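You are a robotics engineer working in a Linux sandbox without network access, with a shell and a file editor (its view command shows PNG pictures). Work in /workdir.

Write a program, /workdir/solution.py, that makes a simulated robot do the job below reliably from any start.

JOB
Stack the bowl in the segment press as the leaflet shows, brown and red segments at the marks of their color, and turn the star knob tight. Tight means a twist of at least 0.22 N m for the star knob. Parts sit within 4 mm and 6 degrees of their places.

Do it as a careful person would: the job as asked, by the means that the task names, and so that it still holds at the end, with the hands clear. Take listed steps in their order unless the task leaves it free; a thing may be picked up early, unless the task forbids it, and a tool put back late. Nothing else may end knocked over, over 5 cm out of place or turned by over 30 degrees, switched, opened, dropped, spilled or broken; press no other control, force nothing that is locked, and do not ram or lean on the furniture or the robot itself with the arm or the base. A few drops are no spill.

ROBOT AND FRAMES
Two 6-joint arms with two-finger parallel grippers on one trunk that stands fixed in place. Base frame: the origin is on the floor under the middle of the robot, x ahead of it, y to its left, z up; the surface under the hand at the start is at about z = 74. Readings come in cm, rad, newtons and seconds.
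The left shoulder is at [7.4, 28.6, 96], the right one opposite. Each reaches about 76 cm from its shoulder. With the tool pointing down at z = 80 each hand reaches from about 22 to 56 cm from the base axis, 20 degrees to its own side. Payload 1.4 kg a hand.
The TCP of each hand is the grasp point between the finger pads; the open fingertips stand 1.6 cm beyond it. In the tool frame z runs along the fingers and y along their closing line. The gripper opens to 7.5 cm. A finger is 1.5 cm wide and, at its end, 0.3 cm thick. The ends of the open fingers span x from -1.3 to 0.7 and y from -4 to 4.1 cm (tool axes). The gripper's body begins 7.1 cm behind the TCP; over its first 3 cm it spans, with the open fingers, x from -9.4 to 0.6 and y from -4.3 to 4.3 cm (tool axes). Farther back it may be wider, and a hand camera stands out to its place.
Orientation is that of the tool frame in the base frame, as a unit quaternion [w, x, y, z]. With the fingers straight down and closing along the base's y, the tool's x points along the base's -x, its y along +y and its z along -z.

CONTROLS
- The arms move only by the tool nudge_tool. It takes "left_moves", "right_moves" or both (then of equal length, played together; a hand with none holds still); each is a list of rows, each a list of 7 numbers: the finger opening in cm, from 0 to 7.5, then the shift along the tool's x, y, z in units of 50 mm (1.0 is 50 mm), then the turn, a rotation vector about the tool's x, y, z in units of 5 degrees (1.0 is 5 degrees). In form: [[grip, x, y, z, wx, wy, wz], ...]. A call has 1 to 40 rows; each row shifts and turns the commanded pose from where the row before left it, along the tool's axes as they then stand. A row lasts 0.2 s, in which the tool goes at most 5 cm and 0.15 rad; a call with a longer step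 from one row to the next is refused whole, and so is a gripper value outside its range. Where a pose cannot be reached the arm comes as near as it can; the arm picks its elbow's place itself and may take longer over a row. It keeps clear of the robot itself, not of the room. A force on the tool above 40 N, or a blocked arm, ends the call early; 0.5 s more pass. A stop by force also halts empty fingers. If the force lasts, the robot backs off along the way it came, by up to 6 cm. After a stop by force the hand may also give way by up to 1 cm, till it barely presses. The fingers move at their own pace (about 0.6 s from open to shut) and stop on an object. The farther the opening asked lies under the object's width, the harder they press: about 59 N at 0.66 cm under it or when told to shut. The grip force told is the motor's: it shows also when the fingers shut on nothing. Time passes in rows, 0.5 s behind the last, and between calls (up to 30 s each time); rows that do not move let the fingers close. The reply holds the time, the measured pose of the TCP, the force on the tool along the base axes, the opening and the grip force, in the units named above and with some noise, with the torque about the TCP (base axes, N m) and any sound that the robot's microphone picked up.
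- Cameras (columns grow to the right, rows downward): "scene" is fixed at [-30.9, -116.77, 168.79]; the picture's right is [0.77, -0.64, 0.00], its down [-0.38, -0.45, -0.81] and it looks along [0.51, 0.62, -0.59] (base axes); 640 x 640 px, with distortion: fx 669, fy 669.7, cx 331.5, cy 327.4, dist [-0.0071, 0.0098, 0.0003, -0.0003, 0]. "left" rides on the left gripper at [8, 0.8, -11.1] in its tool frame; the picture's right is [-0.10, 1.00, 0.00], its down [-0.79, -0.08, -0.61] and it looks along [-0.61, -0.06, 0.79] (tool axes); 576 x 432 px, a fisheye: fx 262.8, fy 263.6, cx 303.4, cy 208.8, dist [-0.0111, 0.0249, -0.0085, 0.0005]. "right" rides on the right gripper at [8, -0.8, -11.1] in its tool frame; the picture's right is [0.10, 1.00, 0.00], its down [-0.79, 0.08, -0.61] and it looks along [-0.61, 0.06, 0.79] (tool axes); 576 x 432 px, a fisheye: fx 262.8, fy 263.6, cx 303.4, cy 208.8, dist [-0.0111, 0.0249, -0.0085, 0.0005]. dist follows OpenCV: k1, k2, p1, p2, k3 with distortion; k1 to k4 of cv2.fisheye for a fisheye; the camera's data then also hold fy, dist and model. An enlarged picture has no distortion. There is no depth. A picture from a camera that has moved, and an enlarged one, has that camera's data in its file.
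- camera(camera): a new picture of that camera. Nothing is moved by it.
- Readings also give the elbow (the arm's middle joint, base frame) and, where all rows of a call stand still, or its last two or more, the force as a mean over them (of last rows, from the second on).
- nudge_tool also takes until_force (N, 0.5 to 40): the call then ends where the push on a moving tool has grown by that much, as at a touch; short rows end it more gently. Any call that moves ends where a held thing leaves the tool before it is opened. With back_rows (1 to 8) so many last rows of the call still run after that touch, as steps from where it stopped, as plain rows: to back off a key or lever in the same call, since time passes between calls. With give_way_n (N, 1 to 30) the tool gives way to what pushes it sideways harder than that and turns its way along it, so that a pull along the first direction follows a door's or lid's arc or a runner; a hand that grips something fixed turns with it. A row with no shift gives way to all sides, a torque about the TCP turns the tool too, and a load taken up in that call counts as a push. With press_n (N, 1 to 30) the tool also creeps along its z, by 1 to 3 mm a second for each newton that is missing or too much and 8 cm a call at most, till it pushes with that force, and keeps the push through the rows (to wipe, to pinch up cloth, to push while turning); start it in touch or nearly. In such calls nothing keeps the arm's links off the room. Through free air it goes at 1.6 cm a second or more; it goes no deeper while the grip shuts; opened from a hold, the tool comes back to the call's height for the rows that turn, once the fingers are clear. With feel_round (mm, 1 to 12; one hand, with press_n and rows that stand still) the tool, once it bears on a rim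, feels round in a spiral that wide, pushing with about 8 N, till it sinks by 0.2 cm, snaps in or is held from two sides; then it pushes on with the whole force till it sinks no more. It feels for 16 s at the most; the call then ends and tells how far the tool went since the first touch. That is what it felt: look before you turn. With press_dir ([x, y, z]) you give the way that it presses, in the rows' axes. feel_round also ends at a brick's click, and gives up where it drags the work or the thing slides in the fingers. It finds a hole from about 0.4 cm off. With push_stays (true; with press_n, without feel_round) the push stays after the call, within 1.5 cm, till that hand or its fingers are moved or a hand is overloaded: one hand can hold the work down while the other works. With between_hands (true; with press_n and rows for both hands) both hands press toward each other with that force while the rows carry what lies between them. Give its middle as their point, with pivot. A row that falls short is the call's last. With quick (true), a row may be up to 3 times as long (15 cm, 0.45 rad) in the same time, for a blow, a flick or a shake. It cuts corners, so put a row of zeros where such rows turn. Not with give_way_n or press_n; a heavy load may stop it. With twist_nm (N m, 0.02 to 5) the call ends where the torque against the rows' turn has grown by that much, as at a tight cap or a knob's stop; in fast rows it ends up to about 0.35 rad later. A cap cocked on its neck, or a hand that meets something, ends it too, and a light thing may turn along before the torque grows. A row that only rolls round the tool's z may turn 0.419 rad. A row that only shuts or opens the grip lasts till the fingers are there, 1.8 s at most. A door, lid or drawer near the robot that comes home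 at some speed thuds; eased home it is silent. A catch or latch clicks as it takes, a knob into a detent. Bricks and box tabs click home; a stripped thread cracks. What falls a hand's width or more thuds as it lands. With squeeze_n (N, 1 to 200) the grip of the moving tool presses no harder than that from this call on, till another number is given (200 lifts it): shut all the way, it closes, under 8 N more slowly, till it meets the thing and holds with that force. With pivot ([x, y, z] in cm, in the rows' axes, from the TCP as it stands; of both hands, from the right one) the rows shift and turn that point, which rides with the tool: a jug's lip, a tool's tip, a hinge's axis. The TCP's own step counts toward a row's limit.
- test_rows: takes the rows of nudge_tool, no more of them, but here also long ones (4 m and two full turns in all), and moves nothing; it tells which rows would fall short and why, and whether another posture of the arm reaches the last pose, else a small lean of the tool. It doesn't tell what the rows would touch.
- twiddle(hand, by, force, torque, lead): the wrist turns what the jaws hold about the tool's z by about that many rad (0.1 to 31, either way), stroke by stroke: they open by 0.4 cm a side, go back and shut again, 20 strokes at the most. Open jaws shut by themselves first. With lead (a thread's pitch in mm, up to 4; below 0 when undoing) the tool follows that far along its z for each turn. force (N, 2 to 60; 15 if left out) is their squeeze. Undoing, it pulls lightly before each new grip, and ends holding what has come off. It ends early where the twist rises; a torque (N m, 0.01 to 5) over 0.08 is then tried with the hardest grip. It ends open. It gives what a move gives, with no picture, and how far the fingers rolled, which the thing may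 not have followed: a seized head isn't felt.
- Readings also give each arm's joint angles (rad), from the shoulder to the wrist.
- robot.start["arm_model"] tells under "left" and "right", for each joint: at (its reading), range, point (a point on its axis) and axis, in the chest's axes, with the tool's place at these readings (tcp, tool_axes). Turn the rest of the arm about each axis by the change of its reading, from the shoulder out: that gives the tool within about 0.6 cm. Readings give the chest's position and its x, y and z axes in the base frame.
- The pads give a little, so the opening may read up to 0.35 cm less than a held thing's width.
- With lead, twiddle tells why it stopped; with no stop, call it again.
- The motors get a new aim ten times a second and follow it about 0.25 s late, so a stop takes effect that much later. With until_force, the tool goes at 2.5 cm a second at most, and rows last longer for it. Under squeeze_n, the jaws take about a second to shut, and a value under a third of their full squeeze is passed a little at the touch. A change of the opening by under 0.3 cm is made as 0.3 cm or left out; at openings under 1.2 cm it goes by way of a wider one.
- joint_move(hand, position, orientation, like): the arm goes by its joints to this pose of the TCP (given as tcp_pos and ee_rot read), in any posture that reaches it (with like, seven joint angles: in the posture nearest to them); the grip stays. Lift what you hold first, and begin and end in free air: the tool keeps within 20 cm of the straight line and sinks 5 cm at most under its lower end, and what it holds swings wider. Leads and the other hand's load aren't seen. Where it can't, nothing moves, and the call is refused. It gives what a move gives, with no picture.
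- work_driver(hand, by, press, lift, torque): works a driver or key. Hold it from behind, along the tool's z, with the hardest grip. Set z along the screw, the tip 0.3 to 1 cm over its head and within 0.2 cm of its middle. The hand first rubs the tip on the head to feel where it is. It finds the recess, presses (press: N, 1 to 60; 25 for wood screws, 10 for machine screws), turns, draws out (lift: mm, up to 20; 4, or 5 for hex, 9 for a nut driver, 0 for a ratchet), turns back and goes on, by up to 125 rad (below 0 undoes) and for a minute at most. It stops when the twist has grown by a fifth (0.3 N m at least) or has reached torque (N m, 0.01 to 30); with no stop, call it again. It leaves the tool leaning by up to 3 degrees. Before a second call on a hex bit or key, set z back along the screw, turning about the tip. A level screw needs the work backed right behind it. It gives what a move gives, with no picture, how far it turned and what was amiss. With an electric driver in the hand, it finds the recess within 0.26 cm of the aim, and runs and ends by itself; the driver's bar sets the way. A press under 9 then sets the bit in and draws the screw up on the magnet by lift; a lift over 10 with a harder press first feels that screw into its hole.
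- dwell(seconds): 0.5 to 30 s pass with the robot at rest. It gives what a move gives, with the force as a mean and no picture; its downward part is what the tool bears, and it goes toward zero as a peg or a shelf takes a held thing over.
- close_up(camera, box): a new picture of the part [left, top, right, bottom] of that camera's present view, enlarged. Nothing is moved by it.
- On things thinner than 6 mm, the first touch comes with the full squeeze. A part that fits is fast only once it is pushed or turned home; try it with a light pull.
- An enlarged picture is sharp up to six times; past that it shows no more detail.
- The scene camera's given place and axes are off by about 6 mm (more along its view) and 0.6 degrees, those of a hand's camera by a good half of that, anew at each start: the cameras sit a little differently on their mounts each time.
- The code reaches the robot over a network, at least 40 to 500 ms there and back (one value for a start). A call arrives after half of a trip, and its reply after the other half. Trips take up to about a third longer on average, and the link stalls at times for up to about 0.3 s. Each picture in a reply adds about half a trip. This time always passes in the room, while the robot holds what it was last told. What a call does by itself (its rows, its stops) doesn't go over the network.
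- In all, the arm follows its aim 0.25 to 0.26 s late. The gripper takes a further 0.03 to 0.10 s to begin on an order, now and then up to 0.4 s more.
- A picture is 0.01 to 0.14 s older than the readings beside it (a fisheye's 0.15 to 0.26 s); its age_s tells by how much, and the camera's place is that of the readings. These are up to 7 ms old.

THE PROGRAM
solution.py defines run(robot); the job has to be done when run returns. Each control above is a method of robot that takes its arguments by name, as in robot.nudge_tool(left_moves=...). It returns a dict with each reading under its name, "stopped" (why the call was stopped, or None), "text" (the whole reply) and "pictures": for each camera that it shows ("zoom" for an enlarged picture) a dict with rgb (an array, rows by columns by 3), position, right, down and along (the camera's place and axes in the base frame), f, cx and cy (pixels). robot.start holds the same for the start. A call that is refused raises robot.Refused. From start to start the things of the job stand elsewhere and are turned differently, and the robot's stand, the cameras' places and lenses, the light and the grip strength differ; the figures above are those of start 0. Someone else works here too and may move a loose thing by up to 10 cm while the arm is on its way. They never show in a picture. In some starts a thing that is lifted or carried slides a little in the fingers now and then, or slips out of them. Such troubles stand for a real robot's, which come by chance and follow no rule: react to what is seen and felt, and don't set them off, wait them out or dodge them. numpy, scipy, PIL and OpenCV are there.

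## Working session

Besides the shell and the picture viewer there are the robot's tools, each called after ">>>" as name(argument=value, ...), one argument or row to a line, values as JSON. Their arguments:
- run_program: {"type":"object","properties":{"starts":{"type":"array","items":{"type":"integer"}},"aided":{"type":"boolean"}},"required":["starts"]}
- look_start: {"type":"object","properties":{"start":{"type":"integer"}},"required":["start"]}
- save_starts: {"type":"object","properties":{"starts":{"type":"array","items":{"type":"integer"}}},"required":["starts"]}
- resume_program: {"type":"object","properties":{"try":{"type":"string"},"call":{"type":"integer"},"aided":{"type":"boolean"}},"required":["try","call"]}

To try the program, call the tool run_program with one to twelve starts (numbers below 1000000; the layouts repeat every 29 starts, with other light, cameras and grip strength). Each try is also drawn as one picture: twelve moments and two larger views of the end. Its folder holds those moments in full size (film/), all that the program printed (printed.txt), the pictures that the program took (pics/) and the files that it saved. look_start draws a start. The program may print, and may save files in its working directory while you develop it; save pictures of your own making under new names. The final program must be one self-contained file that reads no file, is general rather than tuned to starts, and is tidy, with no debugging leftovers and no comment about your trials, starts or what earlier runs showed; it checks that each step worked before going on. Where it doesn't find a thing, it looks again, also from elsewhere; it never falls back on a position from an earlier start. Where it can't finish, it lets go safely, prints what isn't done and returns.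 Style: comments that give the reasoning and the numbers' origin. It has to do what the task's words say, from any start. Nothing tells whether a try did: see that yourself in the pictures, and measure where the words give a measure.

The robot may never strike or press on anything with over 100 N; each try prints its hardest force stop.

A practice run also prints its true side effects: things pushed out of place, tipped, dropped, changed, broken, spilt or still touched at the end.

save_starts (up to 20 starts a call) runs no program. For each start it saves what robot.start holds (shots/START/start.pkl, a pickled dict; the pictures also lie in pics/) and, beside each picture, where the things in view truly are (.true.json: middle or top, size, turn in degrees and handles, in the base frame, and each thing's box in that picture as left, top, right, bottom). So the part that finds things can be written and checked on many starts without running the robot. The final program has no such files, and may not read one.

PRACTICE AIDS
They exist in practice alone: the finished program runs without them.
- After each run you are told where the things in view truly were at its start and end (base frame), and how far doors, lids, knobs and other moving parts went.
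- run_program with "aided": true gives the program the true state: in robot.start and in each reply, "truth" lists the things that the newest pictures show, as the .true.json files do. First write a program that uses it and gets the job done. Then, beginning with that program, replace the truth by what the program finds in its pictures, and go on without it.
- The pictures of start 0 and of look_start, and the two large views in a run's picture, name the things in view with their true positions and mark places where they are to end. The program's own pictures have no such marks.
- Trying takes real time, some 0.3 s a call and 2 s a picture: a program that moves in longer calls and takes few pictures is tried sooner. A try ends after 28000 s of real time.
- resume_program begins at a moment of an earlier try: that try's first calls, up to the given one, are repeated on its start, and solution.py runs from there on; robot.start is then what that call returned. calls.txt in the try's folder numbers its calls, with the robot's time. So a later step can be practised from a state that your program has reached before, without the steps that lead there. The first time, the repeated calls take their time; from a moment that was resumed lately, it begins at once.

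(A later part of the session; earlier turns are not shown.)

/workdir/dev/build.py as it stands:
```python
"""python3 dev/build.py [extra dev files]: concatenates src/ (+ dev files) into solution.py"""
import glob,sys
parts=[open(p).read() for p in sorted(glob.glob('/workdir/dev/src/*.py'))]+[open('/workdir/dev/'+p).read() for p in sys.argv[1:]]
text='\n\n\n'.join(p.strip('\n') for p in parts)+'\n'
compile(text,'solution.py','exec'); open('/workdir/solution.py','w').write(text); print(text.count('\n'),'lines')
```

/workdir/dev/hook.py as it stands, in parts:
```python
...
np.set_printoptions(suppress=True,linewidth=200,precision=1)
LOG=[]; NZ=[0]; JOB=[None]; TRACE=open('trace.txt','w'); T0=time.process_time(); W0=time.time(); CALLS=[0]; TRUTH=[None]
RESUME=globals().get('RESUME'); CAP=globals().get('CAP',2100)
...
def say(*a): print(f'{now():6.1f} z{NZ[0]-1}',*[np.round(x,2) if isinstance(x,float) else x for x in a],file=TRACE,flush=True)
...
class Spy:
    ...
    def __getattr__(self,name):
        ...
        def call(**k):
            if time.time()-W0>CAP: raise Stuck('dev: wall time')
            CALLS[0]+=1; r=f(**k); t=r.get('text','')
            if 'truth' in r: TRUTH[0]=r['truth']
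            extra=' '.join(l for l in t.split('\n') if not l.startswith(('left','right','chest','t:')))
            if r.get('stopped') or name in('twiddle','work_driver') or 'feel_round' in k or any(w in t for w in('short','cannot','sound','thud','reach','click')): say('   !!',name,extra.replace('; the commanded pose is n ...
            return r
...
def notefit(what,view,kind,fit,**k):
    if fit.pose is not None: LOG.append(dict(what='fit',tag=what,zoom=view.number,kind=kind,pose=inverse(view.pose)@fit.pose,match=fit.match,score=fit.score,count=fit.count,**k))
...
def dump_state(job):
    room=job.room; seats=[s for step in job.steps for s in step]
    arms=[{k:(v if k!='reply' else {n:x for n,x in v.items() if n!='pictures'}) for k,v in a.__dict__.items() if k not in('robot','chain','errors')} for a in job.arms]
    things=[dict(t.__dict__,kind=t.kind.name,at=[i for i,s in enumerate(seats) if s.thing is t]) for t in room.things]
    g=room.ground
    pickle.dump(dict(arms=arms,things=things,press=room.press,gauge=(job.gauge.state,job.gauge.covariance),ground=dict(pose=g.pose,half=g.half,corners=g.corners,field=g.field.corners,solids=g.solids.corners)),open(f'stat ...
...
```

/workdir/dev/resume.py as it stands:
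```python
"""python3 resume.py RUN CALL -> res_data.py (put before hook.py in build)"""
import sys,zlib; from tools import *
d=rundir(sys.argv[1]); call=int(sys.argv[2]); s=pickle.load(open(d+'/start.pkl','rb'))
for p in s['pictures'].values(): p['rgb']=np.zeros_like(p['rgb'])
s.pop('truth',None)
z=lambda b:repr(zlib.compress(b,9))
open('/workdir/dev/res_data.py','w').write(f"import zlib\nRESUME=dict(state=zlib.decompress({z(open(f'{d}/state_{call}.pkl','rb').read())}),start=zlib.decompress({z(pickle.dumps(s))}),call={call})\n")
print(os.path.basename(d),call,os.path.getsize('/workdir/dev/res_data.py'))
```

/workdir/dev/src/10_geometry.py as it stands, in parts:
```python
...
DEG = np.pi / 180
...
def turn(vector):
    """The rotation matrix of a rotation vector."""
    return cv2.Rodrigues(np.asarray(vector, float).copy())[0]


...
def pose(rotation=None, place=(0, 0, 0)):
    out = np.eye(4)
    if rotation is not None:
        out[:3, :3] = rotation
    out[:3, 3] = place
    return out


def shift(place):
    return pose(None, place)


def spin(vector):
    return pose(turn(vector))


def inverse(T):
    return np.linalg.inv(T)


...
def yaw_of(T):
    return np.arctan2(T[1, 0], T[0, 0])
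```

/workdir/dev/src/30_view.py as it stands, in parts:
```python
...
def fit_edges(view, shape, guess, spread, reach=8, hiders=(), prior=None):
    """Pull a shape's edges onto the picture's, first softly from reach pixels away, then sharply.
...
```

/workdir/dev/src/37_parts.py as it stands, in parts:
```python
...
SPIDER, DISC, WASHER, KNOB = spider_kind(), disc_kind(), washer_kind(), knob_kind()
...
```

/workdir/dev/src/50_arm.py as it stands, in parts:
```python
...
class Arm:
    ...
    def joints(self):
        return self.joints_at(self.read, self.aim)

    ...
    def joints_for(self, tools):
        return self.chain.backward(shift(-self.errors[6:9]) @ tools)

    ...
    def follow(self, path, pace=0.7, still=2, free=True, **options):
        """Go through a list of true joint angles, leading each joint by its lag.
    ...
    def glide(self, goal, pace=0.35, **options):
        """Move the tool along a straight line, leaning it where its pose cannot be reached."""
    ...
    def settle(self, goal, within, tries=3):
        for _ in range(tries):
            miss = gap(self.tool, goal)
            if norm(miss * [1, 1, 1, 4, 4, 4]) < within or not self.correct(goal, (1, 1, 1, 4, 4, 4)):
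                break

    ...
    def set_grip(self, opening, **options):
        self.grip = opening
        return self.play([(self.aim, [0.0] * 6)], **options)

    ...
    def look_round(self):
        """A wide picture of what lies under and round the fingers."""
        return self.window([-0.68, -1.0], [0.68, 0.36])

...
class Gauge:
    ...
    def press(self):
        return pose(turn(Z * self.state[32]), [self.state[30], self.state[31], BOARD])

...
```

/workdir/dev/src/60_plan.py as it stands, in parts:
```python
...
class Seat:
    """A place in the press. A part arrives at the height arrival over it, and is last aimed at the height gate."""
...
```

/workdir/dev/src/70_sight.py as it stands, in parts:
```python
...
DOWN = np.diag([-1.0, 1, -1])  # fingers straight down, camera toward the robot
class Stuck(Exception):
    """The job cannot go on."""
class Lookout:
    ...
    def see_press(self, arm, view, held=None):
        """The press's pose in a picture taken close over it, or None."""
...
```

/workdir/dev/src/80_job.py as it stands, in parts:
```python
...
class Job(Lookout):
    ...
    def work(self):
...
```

>>> resume_program(
  try="013_start5",
  call=145,
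  aided=true,
)

```text
start 5: the program ran to its end; ended at 624 s after 39 calls; force stops 0; side effects: wj knob is still touched; picture: runs/014_start5/film.png
truly, at the start (base frame, cm): segment press middle [36.3, -21.6, 83.3], turned -92.0 degrees; maple segment middle [29.6, -6.4, 76.6], turned -97.0 degrees; walnut segment middle [28.7, 8.1, 76.6], turned 8.0 degrees; maple segment middle [29.8, 0.4, 76.6], turned -94.0 degrees; padauk segment middle [28.3, 16.0, 76.6], turned -160.0 degrees; maple segment middle [35.8, -6.6, 76.6], turned -91.0 degrees; walnut segment middle [36.2, 7.0, 76.6], turned -95.0 degrees; maple segment middle [34.8, -0.7, 76.6], turned -167.0 degrees; padauk segment middle [37.3, 16.0, 76.6], turned 54.0 degrees; maple segment middle [42.0, -6.8, 76.6], turned -96.0 degrees; walnut segment middle [42.4, 6.8, 76.6], turned -89.0 degrees; maple segment middle [40.4, 0.5, 76.6], turned -71.0 degrees; padauk segment middle [43.2, 24.2, 75.2], turned -164.0 degrees; centering spider middle [58.6, -3.5, 79.0], turned -91.0 degrees; large walnut ring middle [34.3, -41.6, 76.4], turned -92.0 degrees; middle maple ring middle [41.5, -57.3, 76.4], turned -92.0 degrees
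truly, at the end (base frame, cm): segment press middle [36.3, -21.6, 83.3], turned -92.0 degrees; maple segment middle [29.6, -6.4, 76.6], turned -97.0 degrees; walnut segment middle [28.8, 8.1, 76.6], turned 8.0 degrees; maple segment middle [29.8, 0.4, 76.6], turned -94.0 degrees; padauk segment middle [28.3, 16.0, 76.6], turned -160.0 degrees; maple segment middle [35.8, -6.6, 76.6], turned -91.0 degrees; walnut segment middle [36.2, 7.0, 76.6], turned -95.0 degrees; maple segment middle [34.8, -0.7, 76.6], turned -167.0 degrees; padauk segment middle [37.3, 16.1, 76.6], turned 54.0 degrees; maple segment middle [42.0, -6.8, 76.6], turned -96.0 degrees; walnut segment middle [42.4, 6.8, 76.6], turned -89.0 degrees; maple segment middle [40.4, 0.5, 76.6], turned -71.0 degrees; padauk segment middle [43.2, 24.2, 75.2], turned -164.0 degrees; centering spider middle [36.3, -22.8, 82.1], turned -93.0 degrees; large walnut ring middle [34.3, -41.6, 76.4], turned -92.0 degrees; middle maple ring middle [41.5, -57.3, 76.4], turned -92.0 degrees
Not done: dev: wall time
```

```bash
cd /workdir/runs; cut -c1-520 014_start5/trace.txt; cd ../dev; N=$(ls ../runs/014_start5/pics/*_zoom.png | wc -l); python3 show.py 14_5 3 480 crop=100,100,480,480 $(seq $((N-6)) $((N-1))); cp /tmp/a.png /tmp/b.png
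```

```text
 290.6 z-1 PLAN [call 145] star knob [ 28.1 -61.5  77. ] t0 lean 0 pinch 0 right -> seat 0 effort 0 lean 0 cost 10 cpu 0 wall 300
 296.7 z0    refit TARGET star knob [ 28.1 -61.5  77. ] 0.84 [-3.1  3.   0.5  0.7  0.1  0.2]
 307.7 z1    held 0.74 338 [-0.2 -0.  -1.5  0.2  0.3  0.1] open 4.66
 316.2 z3 gate [ 2.4 -0.4 -8.9  0.2 -0.4 -0.2]
 318.2 z4 gate [ 2.5  0.4 -5.9  0.4 -0.9 -0.1]
 320.2 z5 gate [-2.5  0.  -3.6  0.1  0.1 -0.2]
 322.3 z6 gate [-1.1 -0.8 -1.5 -0.4 -0.2 -0.1]
 324.4 z7 gate [-1.1  2.5  1.1 -0.4 -0.3  0.2]
 326.7 z8 gate [ 0.3  2.8  1.1 -0.4 -0.5  0.3]
 328.7 z9 gate [-1.5  1.7  0.5 -0.6  0.1  0.1]
 330.7 z9   step [-0.1  0.3 -2.  -0.8  0.5  0.2] [ 9.5 -0.1  2.5]
 333.2 z9   step [-0.2  0.1 -2.  -0.7  0.7  0.1] [-0.5 -2.6  5.4]
 334.6 z9   step [-0.2 -0.  -2.  -0.7  0.7  0.1] [-0.6 -2.5  5.7]
 334.6 z10    held 0.69 336 [-0.4  0.1  2.3 -0.7  0.   2.8] open 4.63
 334.6 z10 down [-0.4 -0.2  0.2 -1.5  0.5  2.8]
 334.6 z11 before knob [  0.2  -0.3 170.3] yaw -3.23 0.68 tool [ -0.1   0.8 185. ] q6 0.26 open 4.63 [-0.6 -2.5  5.7] [-3. 11.  3.]
 334.6 z11    !! twiddle fingers rolled: 1.292 strokes: 4
 402.3 z12 twiddle knob [  0.   -0.  170.5] yaw -11.9 0.76 tool [ -5.4  -0.1 190.1] q6 2.04 open 7.49 [0.9 0.2 3.4] [-4. 17.  9.]
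 402.3 z12    !! twiddle fingers rolled: 0.052 strokes: 3
 466.9 z13 twiddle knob [  0.2  -0.1 170.6] yaw 47.57 0.75 tool [-10.1   3.3 180.6] q6 2.05 open 7.49 [ 1.5 -0.1  3.1] [-8. 18.  3.]
 466.9 z13    !! twiddle fingers rolled: 0.017 strokes: 1 stopped: the grip shut on nothing
 517.0 z14 twiddle knob [  0.4   0.  170.9] yaw -2.18 0.71 tool [-16.    9.2 171.3] q6 2.05 open 3.0 [ 0.7 -0.   2.6] [-12. -14.  -5.]
 517.0 z14    !! twiddle fingers rolled: 0.0 strokes: 0 stopped: the grip shut on nothing
 563.2 z15 twiddle knob [  0.3  -0.2 170.4] yaw 39.48 0.67 tool [-23.1   9.9 156.2] q6 2.05 open 1.15 [ 2.7 -0.8  3. ] [2. 8. 1.]
 563.2 z15    !! twiddle fingers rolled: 0.017 strokes: 1 stopped: the grip shut on nothing
 624.3 z15 END cpu 3.15 wall 737.77Traceback (most recent call last):
  File "/workdir/dev/show.py", line 28, in <module>
    n=int(a); v=getview(run,n,L,z)
                ~~~~~~~^^^^^^^^^^^
  File "/workdir/dev/show.py", line 7, in getview
    L=L or runlog(run); z=z or zoompaths(run); l=[l for l in L if l['what']=='view' and l['zoom']==n][0]
                                                 ~~~~~~~~~~~~~~~~~~~~~~~~~~~~~~~~~~~~~~~~~~~~~~~~~~~~^^^
IndexError: list index out of range
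```

```bash
cd /workdir/dev
cat > opt_rod.py <<'E'
import os
CAP=700
def leaflet(): return [[Seat(SPIDER, 3.3, angle=60 * DEG)],[Seat(DISC, 10.55)], [Seat(WASHER, 13.55)], [Seat(KNOB, 15.7)]]
def _tighten(self,plan):
    arm=plan.arm; K=[None]
    def st(tag): say(tag,'tool',(inverse(self.room.press)@arm.tool)[:3,3]*10,'q6',arm.read[5],'lag',(arm.aim-arm.read)*1000,'open',arm.opening,arm.squeeze,arm.force,np.array(arm.reply[arm.side+'_torque'])*100)
    def look(tag):
        v=arm.look_round(); press=self.see_press(arm,v,plan.thing); press=self.room.press if press is None else press
        fits=[fit_edges(v,KNOB.shape,press@spin(Z*a*DEG)@shift(Z*z),[.05,.05,.4,.02,.02,.3],10) for a in range(0,60,15) for z in (16.3,16.7,17.1)]
        f=max(fits,key=lambda f:f.match); notefit('rest',v,KNOB.name,f); K[0]=inverse(press)@f.pose
        say(tag,'knob',K[0][:3,3]*10,'yaw',yaw_of(K[0])/DEG%60,f.match,'press yaw',yaw_of(press)/DEG,press[:2,3])
    def tool(roll,dz=0):
        c=self.room.press[:3,3]; b=np.arctan2(*(c-arm.foot)[1::-1])
        return pose(turn(Z*(b-sign*roll))@DOWN,c+Z*(K[0][2,3]+1.45+dz))
    def sweep(a,b,dz,pace,**o):
        return arm.follow([arm.joints_for(tool(r,dz)) for r in np.linspace(a,b,int(abs(b-a)/.15)+2)[1:]],pace,**o)
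    look('before'); sign=1
    say('q6 of roll .5',arm.joints_for(tool(.5))[5])
    roll=arm.joints[5]; st('start')
    for i in range(12):
        rs=np.linspace(roll,1.57,4)
        for a,b in zip(rs,rs[1:]):
            sweep(a,b,-.1,.6,free=False); st('  turned')
            if abs(arm.aim-arm.read)[5]>.06: break
        else:
            arm.set_grip(6.0); sweep(1.57,-1.57,0,1); look('back'); arm.settle(tool(-1.57),.12); st('ready'); arm.set_grip(0.,squeeze_n=12); st('shut'); roll=-1.57
            continue
        break
    arm.set_grip(6.0); sweep(arm.joints[5],-.3,0,1); look('back'); arm.settle(tool(-.3),.12); st('ready'); arm.set_grip(0.,squeeze_n=40); st('shut'); roll=-.3
    for i in range(20):
        sweep(roll,roll+.025,0,.3,free=False); roll+=.025; st('  fine')
        if abs(arm.reply[arm.side+'_torque'][2])>.6: break
    arm.set_grip(6.0); st('open'); look('end'); arm.glide(shift(Z*4)@arm.tool); look('end')
    raise Stuck('experiment over')
Job.tighten=_tighten
E
sed -i "s/s.pop('truth',None)/s.pop('truth',None); s['pictures']={k:dict(p,rgb=np.zeros(p['rgb'].shape,np.uint8)) for k,p in s['pictures'].items()}/" resume.py
python3 - <<'E'
p='/workdir/dev/hook.py'; s=open(p).read()
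s=s.replace("arms=[{k:(v if k!='reply' else {n:x for n,x in v.items() if n!='pictures'}) for k,v in a.__dict__.items() if k not in('robot','chain','errors')}","arms=[{k:(v if k!='reply' else {n:x for n,x in v.items() if n!='pictures'}) for k,v in a.__dict__.items() if k not in('robot','chain','errors','lens')}")
s=s.replace("if time.time()-W0>CAP","if CALLS[1:]==[]: CALLS.append(0); r=f(**k); CALLS[0]+=1; W[0]=time.time(); return r\n            if time.time()-W[0]>CAP")
s=s.replace("W0=time.time();","W0=time.time(); W=[W0];")
open(p,'w').write(s)
E
python3 build.py opt_rod.py res_data.py hook.py; ls ../runs/014_start5/pics | head -30
```

```text
2306 lines
175_zoom.json
175_zoom.png
177_zoom.json
177_zoom.png
185_zoom.json
185_zoom.png
187_zoom.json
187_zoom.png
189_zoom.json
189_zoom.png
191_zoom.json
191_zoom.png
193_zoom.json
193_zoom.png
195_zoom.json
195_zoom.png
198_zoom.json
198_zoom.png
200_zoom.json
200_zoom.png
202_zoom.json
202_zoom.png
206_zoom.json
206_zoom.png
207_zoom.json
207_zoom.png
210_zoom.json
210_zoom.png
213_zoom.json
213_zoom.png
```

>>> resume_program(
  try="013_start5",
  call=145,
  aided=true,
)

```text
start 5: the program ran to its end; ended at 621 s after 124 calls; force stops 0; side effects: wj knob is still touched; picture: runs/015_start5/film.png
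truly, at the start (base frame, cm): segment press middle [36.3, -21.6, 83.3], turned -92.0 degrees; maple segment middle [29.6, -6.4, 76.6], turned -97.0 degrees; walnut segment middle [28.7, 8.1, 76.6], turned 8.0 degrees; maple segment middle [29.8, 0.4, 76.6], turned -94.0 degrees; padauk segment middle [28.3, 16.0, 76.6], turned -160.0 degrees; maple segment middle [35.8, -6.6, 76.6], turned -91.0 degrees; walnut segment middle [36.2, 7.0, 76.6], turned -95.0 degrees; maple segment middle [34.8, -0.7, 76.6], turned -167.0 degrees; padauk segment middle [37.3, 16.0, 76.6], turned 54.0 degrees; maple segment middle [42.0, -6.8, 76.6], turned -96.0 degrees; walnut segment middle [42.4, 6.8, 76.6], turned -89.0 degrees; maple segment middle [40.4, 0.5, 76.6], turned -71.0 degrees; padauk segment middle [43.2, 24.2, 75.2], turned -164.0 degrees; centering spider middle [58.6, -3.5, 79.0], turned -91.0 degrees; large walnut ring middle [34.3, -41.6, 76.4], turned -92.0 degrees; middle maple ring middle [41.5, -57.3, 76.4], turned -92.0 degrees
truly, at the end (base frame, cm): segment press middle [36.4, -21.7, 83.3], turned -92.0 degrees; maple segment middle [29.6, -6.4, 76.6], turned -97.0 degrees; walnut segment middle [28.8, 8.1, 76.6], turned 8.0 degrees; maple segment middle [29.8, 0.4, 76.6], turned -94.0 degrees; padauk segment middle [28.3, 16.0, 76.6], turned -160.0 degrees; maple segment middle [35.8, -6.6, 76.6], turned -91.0 degrees; walnut segment middle [36.2, 7.0, 76.6], turned -95.0 degrees; maple segment middle [34.8, -0.7, 76.6], turned -167.0 degrees; padauk segment middle [37.3, 16.0, 76.6], turned 54.0 degrees; maple segment middle [42.0, -6.8, 76.6], turned -96.0 degrees; walnut segment middle [42.4, 6.8, 76.6], turned -89.0 degrees; maple segment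 middle [40.4, 0.5, 76.6], turned -71.0 degrees; padauk segment middle [43.2, 24.2, 75.2], turned -164.0 degrees; centering spider middle [36.3, -22.8, 82.1], turned -93.0 degrees; large walnut ring middle [34.3, -41.6, 76.4], turned -92.0 degrees; middle maple ring middle [41.5, -57.3, 76.4], turned -92.0 degrees
Not done: dev: wall time
```

```bash
cd /workdir/runs; cut -c1-200 015_start5/trace.txt | sed 's/  */ /g'
```

```text
 290.6 z-1 PLAN [call 145] star knob [ 28.1 -61.5 77. ] t0 lean 0 pinch 0 right -> seat 0 effort 0 lean 0 cost 10 cpu 0 wall 0
 296.7 z0 refit TARGET star knob [ 28.1 -61.5 77. ] 0.84 [-3.5 3.2 0.4 0.6 0.1 0.2]
 307.7 z1 held 0.73 338 [-0.6 -0. -2. 0.2 0.3 -0. ] open 4.66
 316.4 z3 gate [ 1.9 0.6 -9.5 0.2 -0.4 -0.3]
 318.4 z4 gate [-1. -0.1 -7. -0. 0.3 -0.1]
 320.5 z5 gate [-0.6 0.1 -3.8 -0. 0.3 -0.1]
 322.8 z6 gate [ 0.1 0.3 0.6 0.2 -0.5 0.1]
 325.1 z6 step [ 0.3 0.1 0.1 0.1 -0.5 0.3] [0.8 0.8 5.5]
 325.1 z7 down [ 0.4 -0.1 0. 0.1 -0.5 0.2]
 325.1 z8 before knob [ 0.1 -0.4 170.4] yaw 0.03 0.65 press yaw 87.92 [ 35.5 -21.8]
 325.1 z8 q6 of roll .5 0.44
 325.1 z8 start tool [ -0.9 0.7 184.6] q6 0.27 lag [ -4. 20.2 23. -32.5 18.3 15. ] open 4.66 28.4 [0.8 0.8 5.5] [ 0. 22. 3.]
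 329.0 z8 turned tool [ -0.6 0.3 184.8] q6 0.61 lag [ -4.1 -27.2 19.3 -28.6 18.9 22.2] open 4.66 28.7 [8.1 1.9 2.8] [17. 11. 14.]
 331.7 z8 turned tool [ -0.7 0.4 184.6] q6 1.0 lag [ -5.2 -24.9 17.6 -25.8 16.5 28.3] open 4.66 28.3 [7.4 2. 2.7] [ 4. -5. 10.]
 334.4 z8 turned tool [ -0.4 0.1 184.1] q6 1.41 lag [ -6.1 -19.2 11.3 -18.6 14.3 22.6] open 4.66 28.6 [7.3 2. 2.8] [-4. 5. 15.]
 341.8 z9 back knob [ -0. -0.5 170.3] yaw 48.56 0.71 press yaw 87.86 [ 35.5 -21.7]
 346.9 z9 ready tool [ -1.5 -0.2 184.7] q6 -1.44 lag [ 17.5 -25.2 12.4 -19.7 -12.8 -9.5] open 5.95 0.2 [7. 1.6 1.2] [-10. 5. -6.]
 349.0 z9 shut tool [ -0.8 -0.7 185.4] q6 -1.45 lag [ 17.9 -21.5 11.7 -17.6 -9.6 -2. ] open 4.68 15.4 [7.2 1.5 1.4] [-3. 15. -7.]
 353.4 z9 turned tool [ -0.9 0.1 185.3] q6 -0.47 lag [ -7. 21.8 -18. 14.9 13.4 21.6] open 4.68 14.9 [-7.6 -0.1 -0.4] [-6. 8. 10.]
 357.7 z9 turned tool [ -1.1 -0.5 185.1] q6 0.45 lag [ -4.1 -23.5 16.1 -20.9 -14.2 19. ] open 4.68 14.9 [7.5 2.4 2.8] [-13. 17. 15.]
 361.9 z9 turned tool [ -0.6 -0.2 184.8] q6 1.41 lag [ -6.5 -20.8 15.6 -19.4 13.8 23.3] open 4.68 14.8 [6.9 1.8 2.7] [ 1. 4. 14.]
 369.4 z10 back knob [ -0. -0.5 169.5] yaw 48.92 0.75 press yaw 87.92 [ 35.5 -21.7]
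 373.3 z10 ready tool [ 0.7 0.1 183.7] q6 -1.43 lag [ 7.2 -24.4 12.9 -17.2 20.5 18.8] open 6.0 0.0 [4.9 1.3 1. ] [ 6. 12. 5.]
 375.2 z10 shut tool [ 0.6 -0.4 183.8] q6 -1.42 lag [ 6.5 -24.2 12.5 -15. 16.9 15.3] open 4.68 11.1 [6.9 2.4 2.1] [ 2. 23. 1.]
 379.4 z10 turned tool [ -0.7 -0.1 183.4] q6 -0.47 lag [ -3.7 20.1 -20.2 18.5 -9.7 21. ] open 4.7 11.5 [-8.6 -2.5 0.3] [ 3. -13. 9.]
 383.7 z10 turned tool [ -0.7 -0.7 183.3] q6 0.45 lag [ -5.4 -28.1 17.5 -19.5 22. 24.4] open 4.7 12.0 [7.3 2.7 3. ] [ 7. -5. 12.]
 387.9 z10 turned tool [ -1. -0.2 183.1] q6 1.42 lag [ -5.1 -22.9 13.9 -17.8 20.4 21. ] open 4.7 11.7 [7.4 2.9 2.7] [-13. 8. 9.]
 395.4 z11 back knob [ -0. -0.4 168.8] yaw 49.04 0.73 press yaw 87.8 [ 35.6 -21.8]
 400.5 z11 ready tool [ 0.1 -0. 182.7] q6 -1.44 lag [ 16.7 -30.1 15.5 -20.6 17.8 -9.5] open 6.0 0.1 [6.3 1.7 1.1] [-1. 16. -7.]
 402.5 z11 shut tool [ 0.4 -0.4 182.7] q6 -1.44 lag [ 16.1 -28.3 13.3 -17.5 17.1 -5.8] open 4.7 11.0 [6. 1. 0.6] [ 9. 12. -8.]
 407.0 z11 turned tool [ -0.3 -0.7 182. ] q6 -0.47 lag [ -3.6 21. -24.1 24.5 -8.4 26.2] open 4.7 11.1 [-7.8 -1.7 0.1] [ -5. -28. 11.]
 411.2 z11 turned tool [ -1.4 -1.6 182. ] q6 0.45 lag [ -3. -32.7 16.8 -15.6 20. 25.6] open 4.7 10.6 [7. 3. 1.1] [ 7. -12. 13.]
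 415.5 z11 turned tool [ -1.6 -0.7 182.1] q6 1.41 lag [ -4. -32.9 20.2 -20.8 17.1 28.6] open 4.7 11.1 [6.2 1. 0.9] [ 15. -25. 13.]
 423.0 z12 back knob [ 0. -0.4 168.1] yaw 49.02 0.72 press yaw 87.9 [ 35.5 -21.8]
 426.6 z12 ready tool [ 0.7 -0.1 182.1] q6 -1.43 lag [ 10.2 -25.4 20.4 -27.2 23.5 20.2] open 6.0 0.0 [6.8 2.1 2.4] [ 9. 19. 11.]
 428.5 z12 shut tool [ 0.3 -0.2 182. ] q6 -1.43 lag [ 10.5 -24.6 18.8 -25.4 21.7 16.5] open 4.7 10.4 [6.4 1.8 1.9] [ 2. 19. 8.]
 432.7 z12 turned tool [ -0.4 -0.6 181.6] q6 -0.47 lag [ -3.6 19.7 -21.5 21.1 -7.9 27. ] open 4.7 11.3 [-6.3 -1.4 0.3] [-10. 15. 14.]
 437.0 z12 turned tool [ -1.4 -1.2 181.3] q6 0.45 lag [ -2.4 -32.2 22.6 -26.7 26.3 24.9] open 4.7 11.1 [7.5 2.5 2.6] [13. 1. 11.]
 441.4 z12 turned tool [ -1.5 -0.4 181.1] q6 1.41 lag [ -4.6 -24.9 16.8 -22.2 20.8 28.6] open 4.7 10.8 [5.5 2.2 2.9] [ 0. -9. 12.]
 448.9 z13 back knob [ 0.1 -0.4 167.4] yaw 49.57 0.71 press yaw 87.97 [ 35.5 -21.7]
 448.9 z13 ready tool [ 0.3 -0.7 181.4] q6 -1.44 lag [ 12.3 -31.8 22.4 -26.6 -12.3 -8.8] open 6.0 0.0 [7.1 1.7 1.4] [-15. 8. -9.]
 451.7 z13 shut tool [ 0.3 -0.2 181.4] q6 -1.44 lag [ 12.2 -28.2 18.4 -24.3 -11.3 -7.4] open 4.68 14.1 [6.3 1.8 1.4] [-6. 19. -6.]
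 456.2 z13 turned tool [ -0.4 -0.3 180.9] q6 -0.46 lag [ -5.7 14.7 -16.4 15.7 19.7 15. ] open 4.68 14.7 [-8.6 -0.8 0.1] [ 0. 1. 13.]
 460.4 z13 turned tool [ -1. -0.9 180.7] q6 0.45 lag [ -4.1 -33.3 22.7 -24.4 20.5 20.2] open 4.68 14.5 [6.3 2.6 1.3] [ 8. -4. 7.]
 464.7 z13 turned tool [ -1.5 -0.8 180.3] q6 1.41 lag [ -4.2 -33. 24.5 -25.2 17.7 28.8] open 4.68 14.5 [5.8 2.1 1.6] [ 7. -16. 9.]
 472.2 z14 back knob [ -0. -0.4 166.6] yaw 50.36 0.7 press yaw 87.86 [ 35.6 -21.8]
 475.9 z14 ready tool [ -0.7 -0.2 180.8] q6 -1.43 lag [ 15.7 -27. 14.2 -18.3 16.3 18.4] open 6.0 0.1 [5.9 0.4 0.6] [ 0. 11. 11.]
 477.9 z14 shut tool [ -0.1 -0.3 180.8] q6 -1.42 lag [ 14.4 -28.3 15.8 -18.5 16.2 15.5] open 4.68 11.3 [5.8 0.7 0.5] [ 6. 20. 10.]
 482.2 z14 turned tool [ -1.1 -0.5 179.8] q6 -0.47 lag [ -0.7 13.8 -15.7 14.6 -5.1 26.4] open 4.68 10.7 [-8.9 -1.7 -0.3] [ -1. -12. 12.]
 486.4 z14 turned tool [ -1.1 -0.8 179.7] q6 0.45 lag [ -1.1 -37.9 25.6 -26.7 25.9 27.3] open 4.68 11.0 [7.3 1.3 1.5] [32. -6. 15.]
 490.7 z14 turned tool [ -1.3 -0.5 179.7] q6 1.4 lag [ -1.6 -32.8 22.4 -22.3 22.7 37.7] open 4.68 10.8 [5.5 1.4 1.2] [ 14. -43. 13.]
 498.0 z15 back knob [ -0. -0.3 165.9] yaw 52.03 0.75 press yaw 87.84 [ 35.6 -21.8]
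 498.0 z15 ready tool [ -0. 0.8 181.2] q6 -1.44 lag [ 16.1 -27.7 19.9 -26.9 20. -6.9] open 6.0 0.1 [7.4 2. 1.5] [ 5. 16. -6.]
 500.7 z15 shut tool [ 0.3 -0.3 179.9] q6 -1.44 lag [ 15.8 -22.5 8.6 -10.9 18.7 -5.7] open 4.68 14.0 [7.1 1.9 1.4] [ 5. 20. -5.]
 505.1 z15 turned tool [ -0.6 -0.7 179.3] q6 -0.47 lag [ -4.9 11.7 -13. 13. 20. 21.8] open 4.68 13.9 [-8.3 -0.5 -0.2] [ 5. -1. 12.]
 509.4 z15 turned tool [ -1.1 -1.4 179.2] q6 0.45 lag [ -4.2 -30. 19.8 -20.2 17.6 19.6] open 4.68 14.0 [8.7 2.7 2.2] [ 1. 11. 10.]
 513.7 z15 turned tool [ -1.9 -0.7 178.9] q6 1.41 lag [ -2.9 -32.8 24.6 -26.3 17. 29.7] open 4.68 13.6 [5.2 1.2 1.5] [ 4. -5. 7.]
 521.2 z16 back knob [ -0. -0.4 165. ] yaw 52.46 0.71 press yaw 87.87 [ 35.6 -21.8]
 524.9 z16 ready tool [ -0.9 0.3 179.6] q6 -1.43 lag [ 15. -24.5 16.2 -25.6 14.5 18.7] open 5.98 0.0 [5.2 0.1 0.6] [ 6. 12. 7.]
 526.9 z16 shut tool [ -0.4 -0.7 179.2] q6 -1.43 lag [ 14.7 -26.3 16.9 -21.8 13.7 18.4] open 4.68 11.1 [4.7 0.1 0.3] [ 8. 14. 11.]
 531.2 z16 turned tool [ -1.3 -0. 179. ] q6 -0.47 lag [ -0.8 16.3 -16.3 12.6 -5.6 29.6] open 4.68 11.5 [-8. -2. 0.1] [ 3. -2. 14.]
 535.5 z16 turned tool [ -1.4 -0.3 178.7] q6 0.44 lag [ -0.6 -36.6 26.5 -34.2 26.4 30.7] open 4.68 11.4 [7.8 2.5 2.2] [19. 8. 11.]
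 539.7 z16 turned tool [ -0.9 -0.4 178.8] q6 1.42 lag [ -2.7 -34.2 27.4 -34.6 22.1 24.6] open 4.68 10.5 [7.6 1.6 1.3] [17. 9. 13.]
 547.3 z17 back knob [ 0. -0.4 164.3] yaw 53.7 0.7 press yaw 87.89 [ 35.5 -21.7]
 552.4 z17 ready tool [ -0.6 0.7 178. ] q6 -1.43 lag [ 13.3 -23.7 20.3 -20.7 22.5 24.8] open 5.98 0.2 [6.8 2.5 1.9] [ 7. 13. 9.]
 554.2 z17 shut tool [ -0.4 -0.7 177.6] q6 -1.43 lag [ 14.5 -24.7 20.2 -15.2 22.7 25.9] open 4.68 11.2 [5.2 1.8 0.9] [ 5. 17. 4.]
 558.5 z17 turned tool [ -0.9 -0.4 177.6] q6 -0.46 lag [ -4.2 12.4 -14.5 14.1 23.8 21.8] open 4.68 11.1 [-9.1 -0.7 -0.2] [ 7. -12. 14.]
 562.7 z17 turned tool [ -1.4 -1.1 177.4] q6 0.45 lag [ -2.2 -37.3 30.3 -28.8 26. 27.9] open 4.66 11.0 [7.9 3.3 2. ] [14. 6. 13.]
 567.0 z17 turned tool [ -1.5 -0.5 177. ] q6 1.41 lag [ -2.8 -34.8 28.6 -27.4 24.7 37. ] open 4.66 11.1 [6.1 1.9 1.8] [ 9. -23. 9.]
 574.5 z18 back knob [ -0. -0.3 163.6] yaw 55.18 0.72 press yaw 87.82 [ 35.6 -21.8]
 579.5 z18 ready tool [ -0.7 0.1 178.7] q6 -1.43 lag [ 17.7 -26.6 16.4 -22.4 17.4 19.9] open 5.95 0.0 [8.1 1.2 1.6] [ 5. 16. 9.]
 581.4 z18 shut tool [ -0.1 -0.6 178.3] q6 -1.42 lag [ 17. -27.4 15.9 -18.4 16.6 19.2] open 4.66 12.3 [7.2 1.3 1.2] [ 6. 16. 8.]
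 585.6 z18 turned tool [ -0.9 -0.2 178.3] q6 -0.47 lag [ -1.4 15. -11.9 9.6 -5.8 28.9] open 4.66 11.2 [-7.5 -1.8 0.3] [ 7. 10. 9.]
 589.9 z18 turned tool [ -1.1 -0.7 178.2] q6 0.45 lag [ -2. -30.4 22.5 -25.2 25.6 29.4] open 4.66 10.3 [7. 2. 1.8] [27. -8. 13.]
 594.2 z18 turned tool [ -1. -0.1 178.1] q6 1.42 lag [ -5.6 -28.1 23.4 -27.8 17.4 24.3] open 4.66 10.3 [7.5 2.4 3.1] [-4. 15. 15.]
 601.7 z19 back knob [ 0. -0.4 162.9] yaw 56.89 0.73 press yaw 87.85 [ 35.5 -21.8]
 605.5 z19 ready tool [ 0.3 -0.9 177.7] q6 -1.43 lag [ 13.1 -27. 22.4 -21.3 16.7 25.7] open 6.05 0.1 [5.9 1.8 1.1] [ 4. 11. 9.]
 607.6 z19 shut tool [ -0.3 -0.9 177.6] q6 -1.42 lag [ 13.5 -26. 20.5 -19.4 14.8 20.6] open 4.63 10.9 [5.3 1.8 1. ] [ 1. 18. 7.]
 611.9 z19 turned tool [ -1.5 -0.6 177.5] q6 -0.47 lag [ 2.9 15.8 -12.2 10.3 0.4 36.9] open 4.63 10.2 [-7.1 -1.1 0.1] [-5. 13. 14.]
 616.2 z19 turned tool [ -1.4 -0.9 177.7] q6 0.46 lag [ 0.7 -30.3 27. -26.3 26.1 24.1] open 4.63 10.2 [8.2 2.6 2.3] [ 1. 16. 13.]
 620.4 z19 turned tool [ -1.4 -0.6 177.2] q6 1.42 lag [ -2.6 -30.7 29. -27.8 20. 31.1] open 4.63 11.0 [6.2 1.2 2.7] [ 9. -8. 15.]
 620.4 z19 END cpu 5.39 wall 707.67
```

```bash
cd /workdir/dev
cat src/38_find.py; grep "TARGET" ../runs/013_start9/trace.txt | cut -c1-150
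```

```text
# ---------------------------------------------------------------------------------------------
# Finding the board and the parts in pictures.
# ---------------------------------------------------------------------------------------------
class Ground:
    """The board of about 86 x 39 cm on the table; its origin is the middle of its top."""

    def __init__(self, views, near):
        """The board is where a frame of the table's green fits round a field without green."""
        cell, corner, self.half = 0.25, np.asarray(near[:2]) - [45, 75], np.array([19.5, 43.0])
        picture, seen = from_above(views, BOARD, corner, (400, 600), cell)
        red_green, green_blue = np.moveaxis(chroma(picture, [1, 1, 1]), -1, 0)
        green = (red_green < -0.07) & (red_green - green_blue < -0.2)
        votes, best = (seen * np.where(green, 1, -0.5)).astype(np.float32), -np.inf
        for yaw in np.arange(-12, 12.1, 0.5) * DEG:
            local = (np.stack(np.mgrid[-130:131, -205:206], -1) * cell) @ turn(Z * yaw)[:2, :2]
            outside = (np.abs(local) - self.half).max(-1)
            scores = cv2.matchTemplate(votes, (np.sign(outside) * (np.abs(outside) < 3)).astype(np.float32),
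                                       cv2.TM_CCORR)
            if scores.max() > best:
                best, index = scores.max(), np.unravel_index(scores.argmax(), scores.shape)
                self.pose = pose(turn(Z * yaw), [*(corner + cell * np.add(index, [130, 205])), BOARD])
        # The table reaches toward the robot as far as most of what is seen before the board is green.
        local = (corner + cell * np.argwhere(seen) - self.pose[:2, 3]) @ self.pose[:2, :2]
        votes = np.where(green[seen], 1, -0.7) * (np.abs(local[:, 1]) < 50)
        front = max(np.arange(-33, -23, 0.25), key=lambda x: votes[local[:, 0] > x].sum() - 3 * x)
        self.field = Solids([prism_corners(rectangle(front, 26, -58, 58), -9, 9)])

    def trim(self, views):
        """Move each edge to where the board's grey ends."""
        edges, offsets = np.zeros((2, 2)), np.arange(-2.5, 2.5, 0.1)
        for axis, side in np.ndindex(2, 2):
            along = np.arange(2 - self.half[1 - axis], self.half[1 - axis] - 2, 0.5)
            local = np.zeros((len(offsets), len(along), 3))
            local[..., axis], local[..., 1 - axis] = (2 * side - 1) * (self.half[axis] + offsets[:, None]), along
            votes = -0.01 * np.sign(offsets)
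            for view in views:
                pixels = view.project(carry(self.pose, local))
                column, row = np.moveaxis(np.clip(pixels, 0, view.size - 1).astype(int), -1, 0)
                grey = view.mask("grey")[row, column] & (view.smooth[row, column, 1] > 0.4 * view.grey[1])
                votes += (view.shows(pixels).all(0) * (grey - 0.3)).sum(1)
            edges[axis, side] = self.half[axis] + offsets[np.cumsum(votes).argmax()] + 0.1
        self.pose, self.half = self.pose @ shift([*(edges[:, 1] - edges[:, 0]) / 2, 0]), edges.mean(1)
        self.corners = np.c_[np.multiply(rectangle(-1, 1, -1, 1), self.half), np.zeros(4)]
        self.solids = Solids([prism_corners(self.corners[:, :2], TABLE - BOARD, 0)])

    def outside(self, points):
        """How far points lie outside the board's outline; negative over it."""
        return (np.abs(carry(inverse(self.pose), points)[..., :2]) - self.half).max(-1)

    def level(self, points):
        return np.where(self.outside(points) < 0, BOARD, TABLE)

    def grey(self, views):
        """The board's colour in these views; most of it is bare."""
        points = carry(self.pose, [[x, y, 0] for x in range(-18, 19) for y in range(-42, 43)])
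        pixels = [(view, view.project(points)) for view in views]
        colours = np.vstack([view.rgb[tuple(p[view.shows(p)].astype(int).T[::-1])] for view, p in pixels]) + 4.0
        hues = chroma(colours, [1, 1, 1])
        return np.median(colours[np.abs(hues - np.median(hues, 0)).max(1) < 0.06], 0)

    def holds(self, points):
        """Whether parts may lie there: on the board or on a strip of the table round it."""
        return self.field.distance(carry(inverse(self.pose), points)) < 0

    def region(self, view, test):
        """The pixels whose point at the board's height passes a test."""
        points = view.on_level(np.stack(np.mgrid[2:view.size:4, 2:view.size:4][::-1], -1), BOARD)
        passed = test(points.reshape(-1, 3)).reshape(points.shape[:2]).astype(np.uint8)
        return cv2.resize(passed, (view.size, view.size), interpolation=cv2.INTER_NEAREST) > 0

    def colour(self, view, colour):
        """Which pixels have a material's colour, and which of them cannot be told from the board's edge.

        Steel and black are greys. They stand out against the table, and against the board by their brightness.
        """
        if colour not in view.maps:
            if colour in HUES:
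                mask = view.mask(colour)
            else:
                value, board = view.smooth.mean(-1), self.region(view, lambda points: self.outside(points) < 0)
                grey, reach = view.mask("grey"), int(5 * view.scale(view.on_level(np.full(2, view.size / 2), BOARD)))
                bare = (grey & board).astype(np.float32) + 1e-3
                for _ in range(2):
                    around = cv2.blur(value * bare, (2 * reach + 1,) * 2) / cv2.blur(bare, (2 * reach + 1,) * 2)
                    bare *= np.where(np.abs(value - around) < 0.15 * around, 1, 0.1)
                if colour == "black":
                    mask = grey & (value < np.where(board, 0.75 * around, 0.7 * view.grey[1]))
                else:
                    mask = np.where(board, (value > 1.12 * around) & (grey | view.mask("green")), grey & (value > 40))
            rim = self.rim(view) if colour in ("maple", "steel") else np.zeros_like(mask)
            view.maps[colour] = mask, rim & ~(mask & (value > 1.12 * around)) if colour == "steel" else rim
        return view.maps[colour]

    def rim(self, view):
        """The pixels of the board's edge, whose plywood looks like maple."""
        mask = np.zeros((view.size, view.size), np.uint8)
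        for a, b in zip(self.corners, np.roll(self.corners, -1, 0)):
            line = carry(self.pose, np.linspace(a, b, 30))
            line = line[(line - view.eye) @ view.pose[:3, 2] > 4]
            facing = np.cross(self.pose[:3, :3] @ (b - a), Z) @ (view.eye - carry(self.pose, a)) > 0
            for piece in zip(line, line[1:]):
                pixels = view.project(np.vstack([piece, piece - Z * (BOARD - TABLE) * facing]))
                hull = cv2.convexHull(np.clip(pixels, -3000, 3000).astype(np.int32))
                cv2.fillConvexPoly(mask, hull, 1)
                cv2.polylines(mask, [hull], True, 1, int(np.clip(0.9 * view.scale(piece[0]), 1, 100)))
        return mask > 0


def in_line(view, point, radius, bodies):
    """The bodies that overlap, as the camera sees them, a ball round a point."""
    ray, out = unit(point - view.eye), []
    for solids, T in bodies:
        middle = carry(T, solids.middle) - view.eye
        if middle @ ray > -solids.radius and norm(np.cross(middle, ray)) < solids.radius + 1.2 * radius:
            out.append((solids, T))
    return out


def covered(view, bodies, grown=0.0):
    """The pixels that show the bodies, or lie within grown cm of them."""
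    mask = np.zeros((view.size, view.size), np.uint8)
    for solids, T in bodies:
        middle = carry(T, solids.middle)
        if (middle - view.eye) @ view.pose[:3, 2] > 0.6 * solids.radius:
            pixels = 2 * int(min(grown * view.scale(middle), 25)) + 1
            mask |= cv2.dilate(view.silhouette(solids, T), np.ones((pixels, pixels)))
    return mask > 0


def band_round(silhouette, pixels):
    return cv2.dilate(silhouette, np.ones((2 * pixels + 3,) * 2)) - cv2.dilate(silhouette, np.ones((3, 3)))


def rate(view, kind, fit, others, ground):
    """Give a fit its score from 0 to 1: its edges match, it has its colour, and that colour ends with it."""
    silhouette = view.silhouette(kind.solids, fit.pose)
    mask, rim = ground.colour(view, kind.colour)
    judged = (view.blind == 0) & ~others & ~rim
    inside = (cv2.erode(silhouette, np.ones((3, 3))) > 0) & judged
    if inside.sum() > 0.3 * silhouette.sum() and fit.count:
        band = (band_round(silhouette, max(2, int(0.4 * view.scale(fit.pose[:3, 3])))) > 0) & judged
        spill = (mask & band).sum() / max(band.sum(), 1)
        # Half of the washer may mirror the table.
        fill = min(1.0, 0.1 + mask[inside].mean() * (1.7 if kind is WASHER else 1))
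        whole = 1 - 0.4 * view.blind[silhouette > 0].mean()
        fit.score = (0.3 + 0.7 * fit.match) * fill * whole * (1 - (0.3 if kind is KNOB else 0.6) * spill)
    return fit


def orientations(kind, leaning, rests=None):
    """Poses on z = 0 in which the part may lie; leaning ones are tipped over an edge."""
    poses = []
    for down in kind.rests[:rests]:
        repeats = kind.folds if abs(down[2]) > 0.99 else 1 + kind.flips * (abs(down[0]) > 0.99)
        yaws = np.arange(0, 360 / repeats, min(15, 120 / repeats) * (1 + leaning)) if repeats else [0]
        poses += [kind.lying(down, yaw * DEG) for yaw in yaws]
    if leaning:
        tilt = np.arctan2(1.5, 1.1 * kind.radius)
        turned = [turn(polar(tilt, way)) @ T[:3, :3] for T in poses for way in POCKETS[::2]]
        poses = [pose(R, Z * kind.drop(R)) for R in turned]
    return poses


def search(view, kind, point, reach, bodies, ground, guesses=None):
    """The best fit of a part within reach of a point, from any rest or from the guessed poses.

    Outlines are compared in a small picture. Parts at the board's edge or on the press may lean.
    """
    small = view.towards(point, kind.radius + reach + 1.2, np.clip(45 / kind.radius, 9, 18))
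    bodies = in_line(view, point, kind.radius + reach, bodies)
    in_front = [(solids, T) for solids, T in bodies if solids is not PRESS.solids]
    others, scale = covered(small, in_front), small.scale(point)
    mask, rim = ground.colour(small, kind.colour)
    colour = np.where((small.blind > 0) | others | rim, 0.4, mask).astype(np.float32)
    uneven = abs(ground.outside(point)) < kind.radius or point[2] > BOARD + kind.half + 1.5

    def best_of(poses, tilt, tries=5):
        ranked = []
        for T in poses:
            silhouette, cut = small.silhouette(kind.solids, T), int(reach * scale)
            template = silhouette - 0.7 * band_round(silhouette, int(0.5 * scale)).astype(np.float32)
            fills = cv2.matchTemplate(colour, template[cut:-cut, cut:-cut], cv2.TM_CCORR) / silhouette.sum()
            shifts = np.subtract(cv2.minMaxLoc(fills)[3], cut) + square_grid(12 if kind is WASHER else 4, 2)
            edges = edge_scores(Outline(small, kind.shape, T, most=90), shifts, 3)
            ranked.append((fills.max() + edges.max(), swung(small, T, shifts[edges.argmax()])))
        fits = []
        for _, T in sorted(ranked, key=lambda entry: -entry[0])[:tries]:
            spread = [1.5, 1.5, 1.0 if uneven else 0.25, tilt, tilt, 0.3]
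            if guesses is None and not uneven:
                T[:3, 3] = small.on_level(small.project(T[:3, 3]), ground.level(point) + kind.drop(T))
            if tilt > 0.1:
                T = fit_edges(small, kind.shape, T, spread, 9, bodies).pose
            fits.append(rate(small, kind, fit_edges(small, kind.shape, T, spread, 6, bodies), others, ground))
        return max(fits, key=lambda fit: fit.score), tilt

    def laid(poses):
        floor = max(ground.level(point), point[2] - kind.half - 1.0) if uneven else ground.level(point)
        return [pose(T[:3, :3], small.on_level(small.centre, floor + T[2, 3])) for T in poses]

    poses = guesses or laid(orientations(kind, False))
    fit, tilt = best_of(poses, 0.015)
    if uneven:
        # A free tilt always fits a little better, so it has to win clearly.
        loose = [best_of(poses, 0.2)]
        if guesses is None and max(fit.score, loose[0][0].score) < 0.85:
            loose.append(best_of(laid(orientations(kind, True)), 0.2, 12))
        fit, tilt = max([(fit, tilt)] + loose, key=lambda entry: entry[0].score - 0.2 * entry[1])
    if fit.count and view.scale(point) > 1.2 * scale:
        spread = [1.5, 1.5, 1.0 if uneven else 0.25, tilt, tilt, 0.3]
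        fine = fit_edges(view, kind.shape, fit.pose, spread, int(2.5 * view.scale(point) / scale), bodies)
        fit.pose, fit.information = fine.pose, fine.information
    return fit


def resting_point(view, pixel, kind, bodies, ground):
    """Where a part's middle is, if it shows at that pixel and rests on the ground or on a body."""
    points = view.on_level(np.tile(pixel, (60, 1)), np.linspace(BOARD + 14, TABLE, 60)[:, None])
    under = points - Z * kind.half
    borne = under[:, 2] <= ground.level(points) + 0.15
    for solids, T in bodies:
        borne |= solids.distance(carry(inverse(T), under)) < -0.05
    return points[borne.argmax()]


def seeds(view, kind, bodies, ground, anywhere):
    """Places in a view where a part may be that the bodies do not explain: (promise, point, reach).

    The press and its marks show many colours, so it is searched only if the part may be anywhere.
    """
    mask, rim = ground.colour(view, kind.colour)
    alike = [other.solids for other in STOCK if other.colour == kind.colour]
    known = [(solids, T) for solids, T in bodies if not anywhere or solids in alike]
    mask = mask & ~rim & ground.region(view, ground.holds) & (view.blind == 0) & ~covered(view, known, 0.5)
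    masks = [mask]
    if kind is WASHER:  # a sharp edge parts it from a patch of light beside it
        masks.append(mask & (np.hypot(*(slope[..., 0] for slope in view.slopes)) < 0.02))
    border = cv2.dilate(np.pad(view.blind[2:-2, 2:-2], 2, constant_values=1), np.ones((5, 5))) > 0
    found = []
    for mask in masks:
        opened = cv2.morphologyEx(mask.astype(np.uint8), cv2.MORPH_OPEN, np.ones((3, 3)))
        _, labels, boxes, _ = cv2.connectedComponentsWithStats(opened)
        for label in 1 + np.flatnonzero(boxes[1:, 4] > 25):
            x, y, width, height, area = boxes[label]
            point = resting_point(view, [x + width / 2, y + height / 2], kind, bodies if anywhere else [], ground)
            scale, cut = view.scale(point), label in labels[border]
            size = max(width, height) / scale / 2
            if size < 2.5 * kind.radius + 3 and area / scale ** 2 > 0.4 * kind.radius ** 2:
                promise = (0.4 if cut else 1) / norm(point - view.eye)
                found.append((promise, point, np.clip(size - 0.7 * kind.radius, 1.6, 5) + 2 * cut))
    return found


def discover(views, kind, bodies, ground, least=0.55, anywhere=False):
    """Fits of all parts of a kind that the views show besides the bodies, the best first."""
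    found, tried = [], []
    for _ in range(3):  # parts that touch form one blob, which gives them up one after the other
        known = list(bodies) + [(kind.solids, fit.pose) for fit in found]
        places = [(*seed, view) for view in views for seed in seeds(view, kind, known, ground, anywhere)]
        before = len(found)
        for _, point, reach, view in sorted(places, key=lambda place: -place[0])[:30]:
            if any(norm(point - fit.pose[:3, 3]) < kind.radius for fit in found[before:]) or \
                    any(view is old and norm(point - spot) < 0.7 for old, spot in tried):
                continue
            tried.append((view, point))
            fit = search(view, kind, point, reach, list(bodies) + [(kind.solids, f.pose) for f in found], ground)
            apart = all(norm(fit.pose[:3, 3] - other.pose[:3, 3]) > max(1.9, 0.8 * kind.radius) for other in found)
            if fit.score > least and apart and ground.holds(fit.pose[None, :3, 3])[0]:
                found.append(fit)
        if len(found) == before:
            break
    return sorted(found, key=lambda fit: -fit.score)
 142.1 z22    refit TARGET spider [55.7 60.1 79.1] 0.83 [ 0.1 -2.9  5.4  0.1 -0.5 -0.2]
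 193.9 z35    refit TARGET base disc [58.8 37.4 77.2] 0.91 [-0.8  0.4  3.8  0.1 -0.4 -0. ]
 283.8 z58    refit TARGET washer [28.  -1.7 76.2] 0.34 [ 23.2 -24.3  22.8   3.2  87.1   7.4]
 315.4 z62    refit TARGET washer [27.9 -5.8 78.7] 0.49 [ -5.7 -10.7  -8.4   0.1  -3.3   1.3]
 317.9 z63    refit TARGET washer [27.3 -6.9 77.8] 0.37 [ 0.  -0.1 -8.   0.1 -3.5 -0.1]
 338.6 z65    refit TARGET washer [27.8 -1.6 75.8] 0.55 [ 16.3 -17.8  39.7  -2.5  80.8   4.1]
 421.4 z81    refit TARGET washer [29.4 -3.3 79.8] 0.64 [-17.   15.7 -37.   26.3  19.7 -73.6]
 428.0 z82    refit TARGET washer [27.7 -1.8 76.1] 0.84 [  1.    1.9   4.9  68.7   7.5 -16.2]
 435.2 z83    refit TARGET washer [27.9 -1.6 76.6] 0.9 [ 1.5  1.5 -0.3 -0.1 -0.9  0. ]
 491.3 z97    refit TARGET star knob [ 28.6 -13.8  75.5] 0.39 [  1.3  15.3   3.  -86.7  23.4  -1.5]
 558.9 z113    refit TARGET star knob [ 28.5 -14.4  75.3] 0.44 [ 0.3 19.1  6.6 88.1 -9.4 13.2]
 586.1 z117    refit TARGET star knob [ 28.4 -14.1  75.2] 0.41 [  3.4   6.2  12.3  85.1 -26.4  -4.1]
 657.3 z133    refit TARGET star knob [ 28.4 -14.3  75.3] 0.44 [  2.2   4.9   7.  -90.5   6.   17.4]
```

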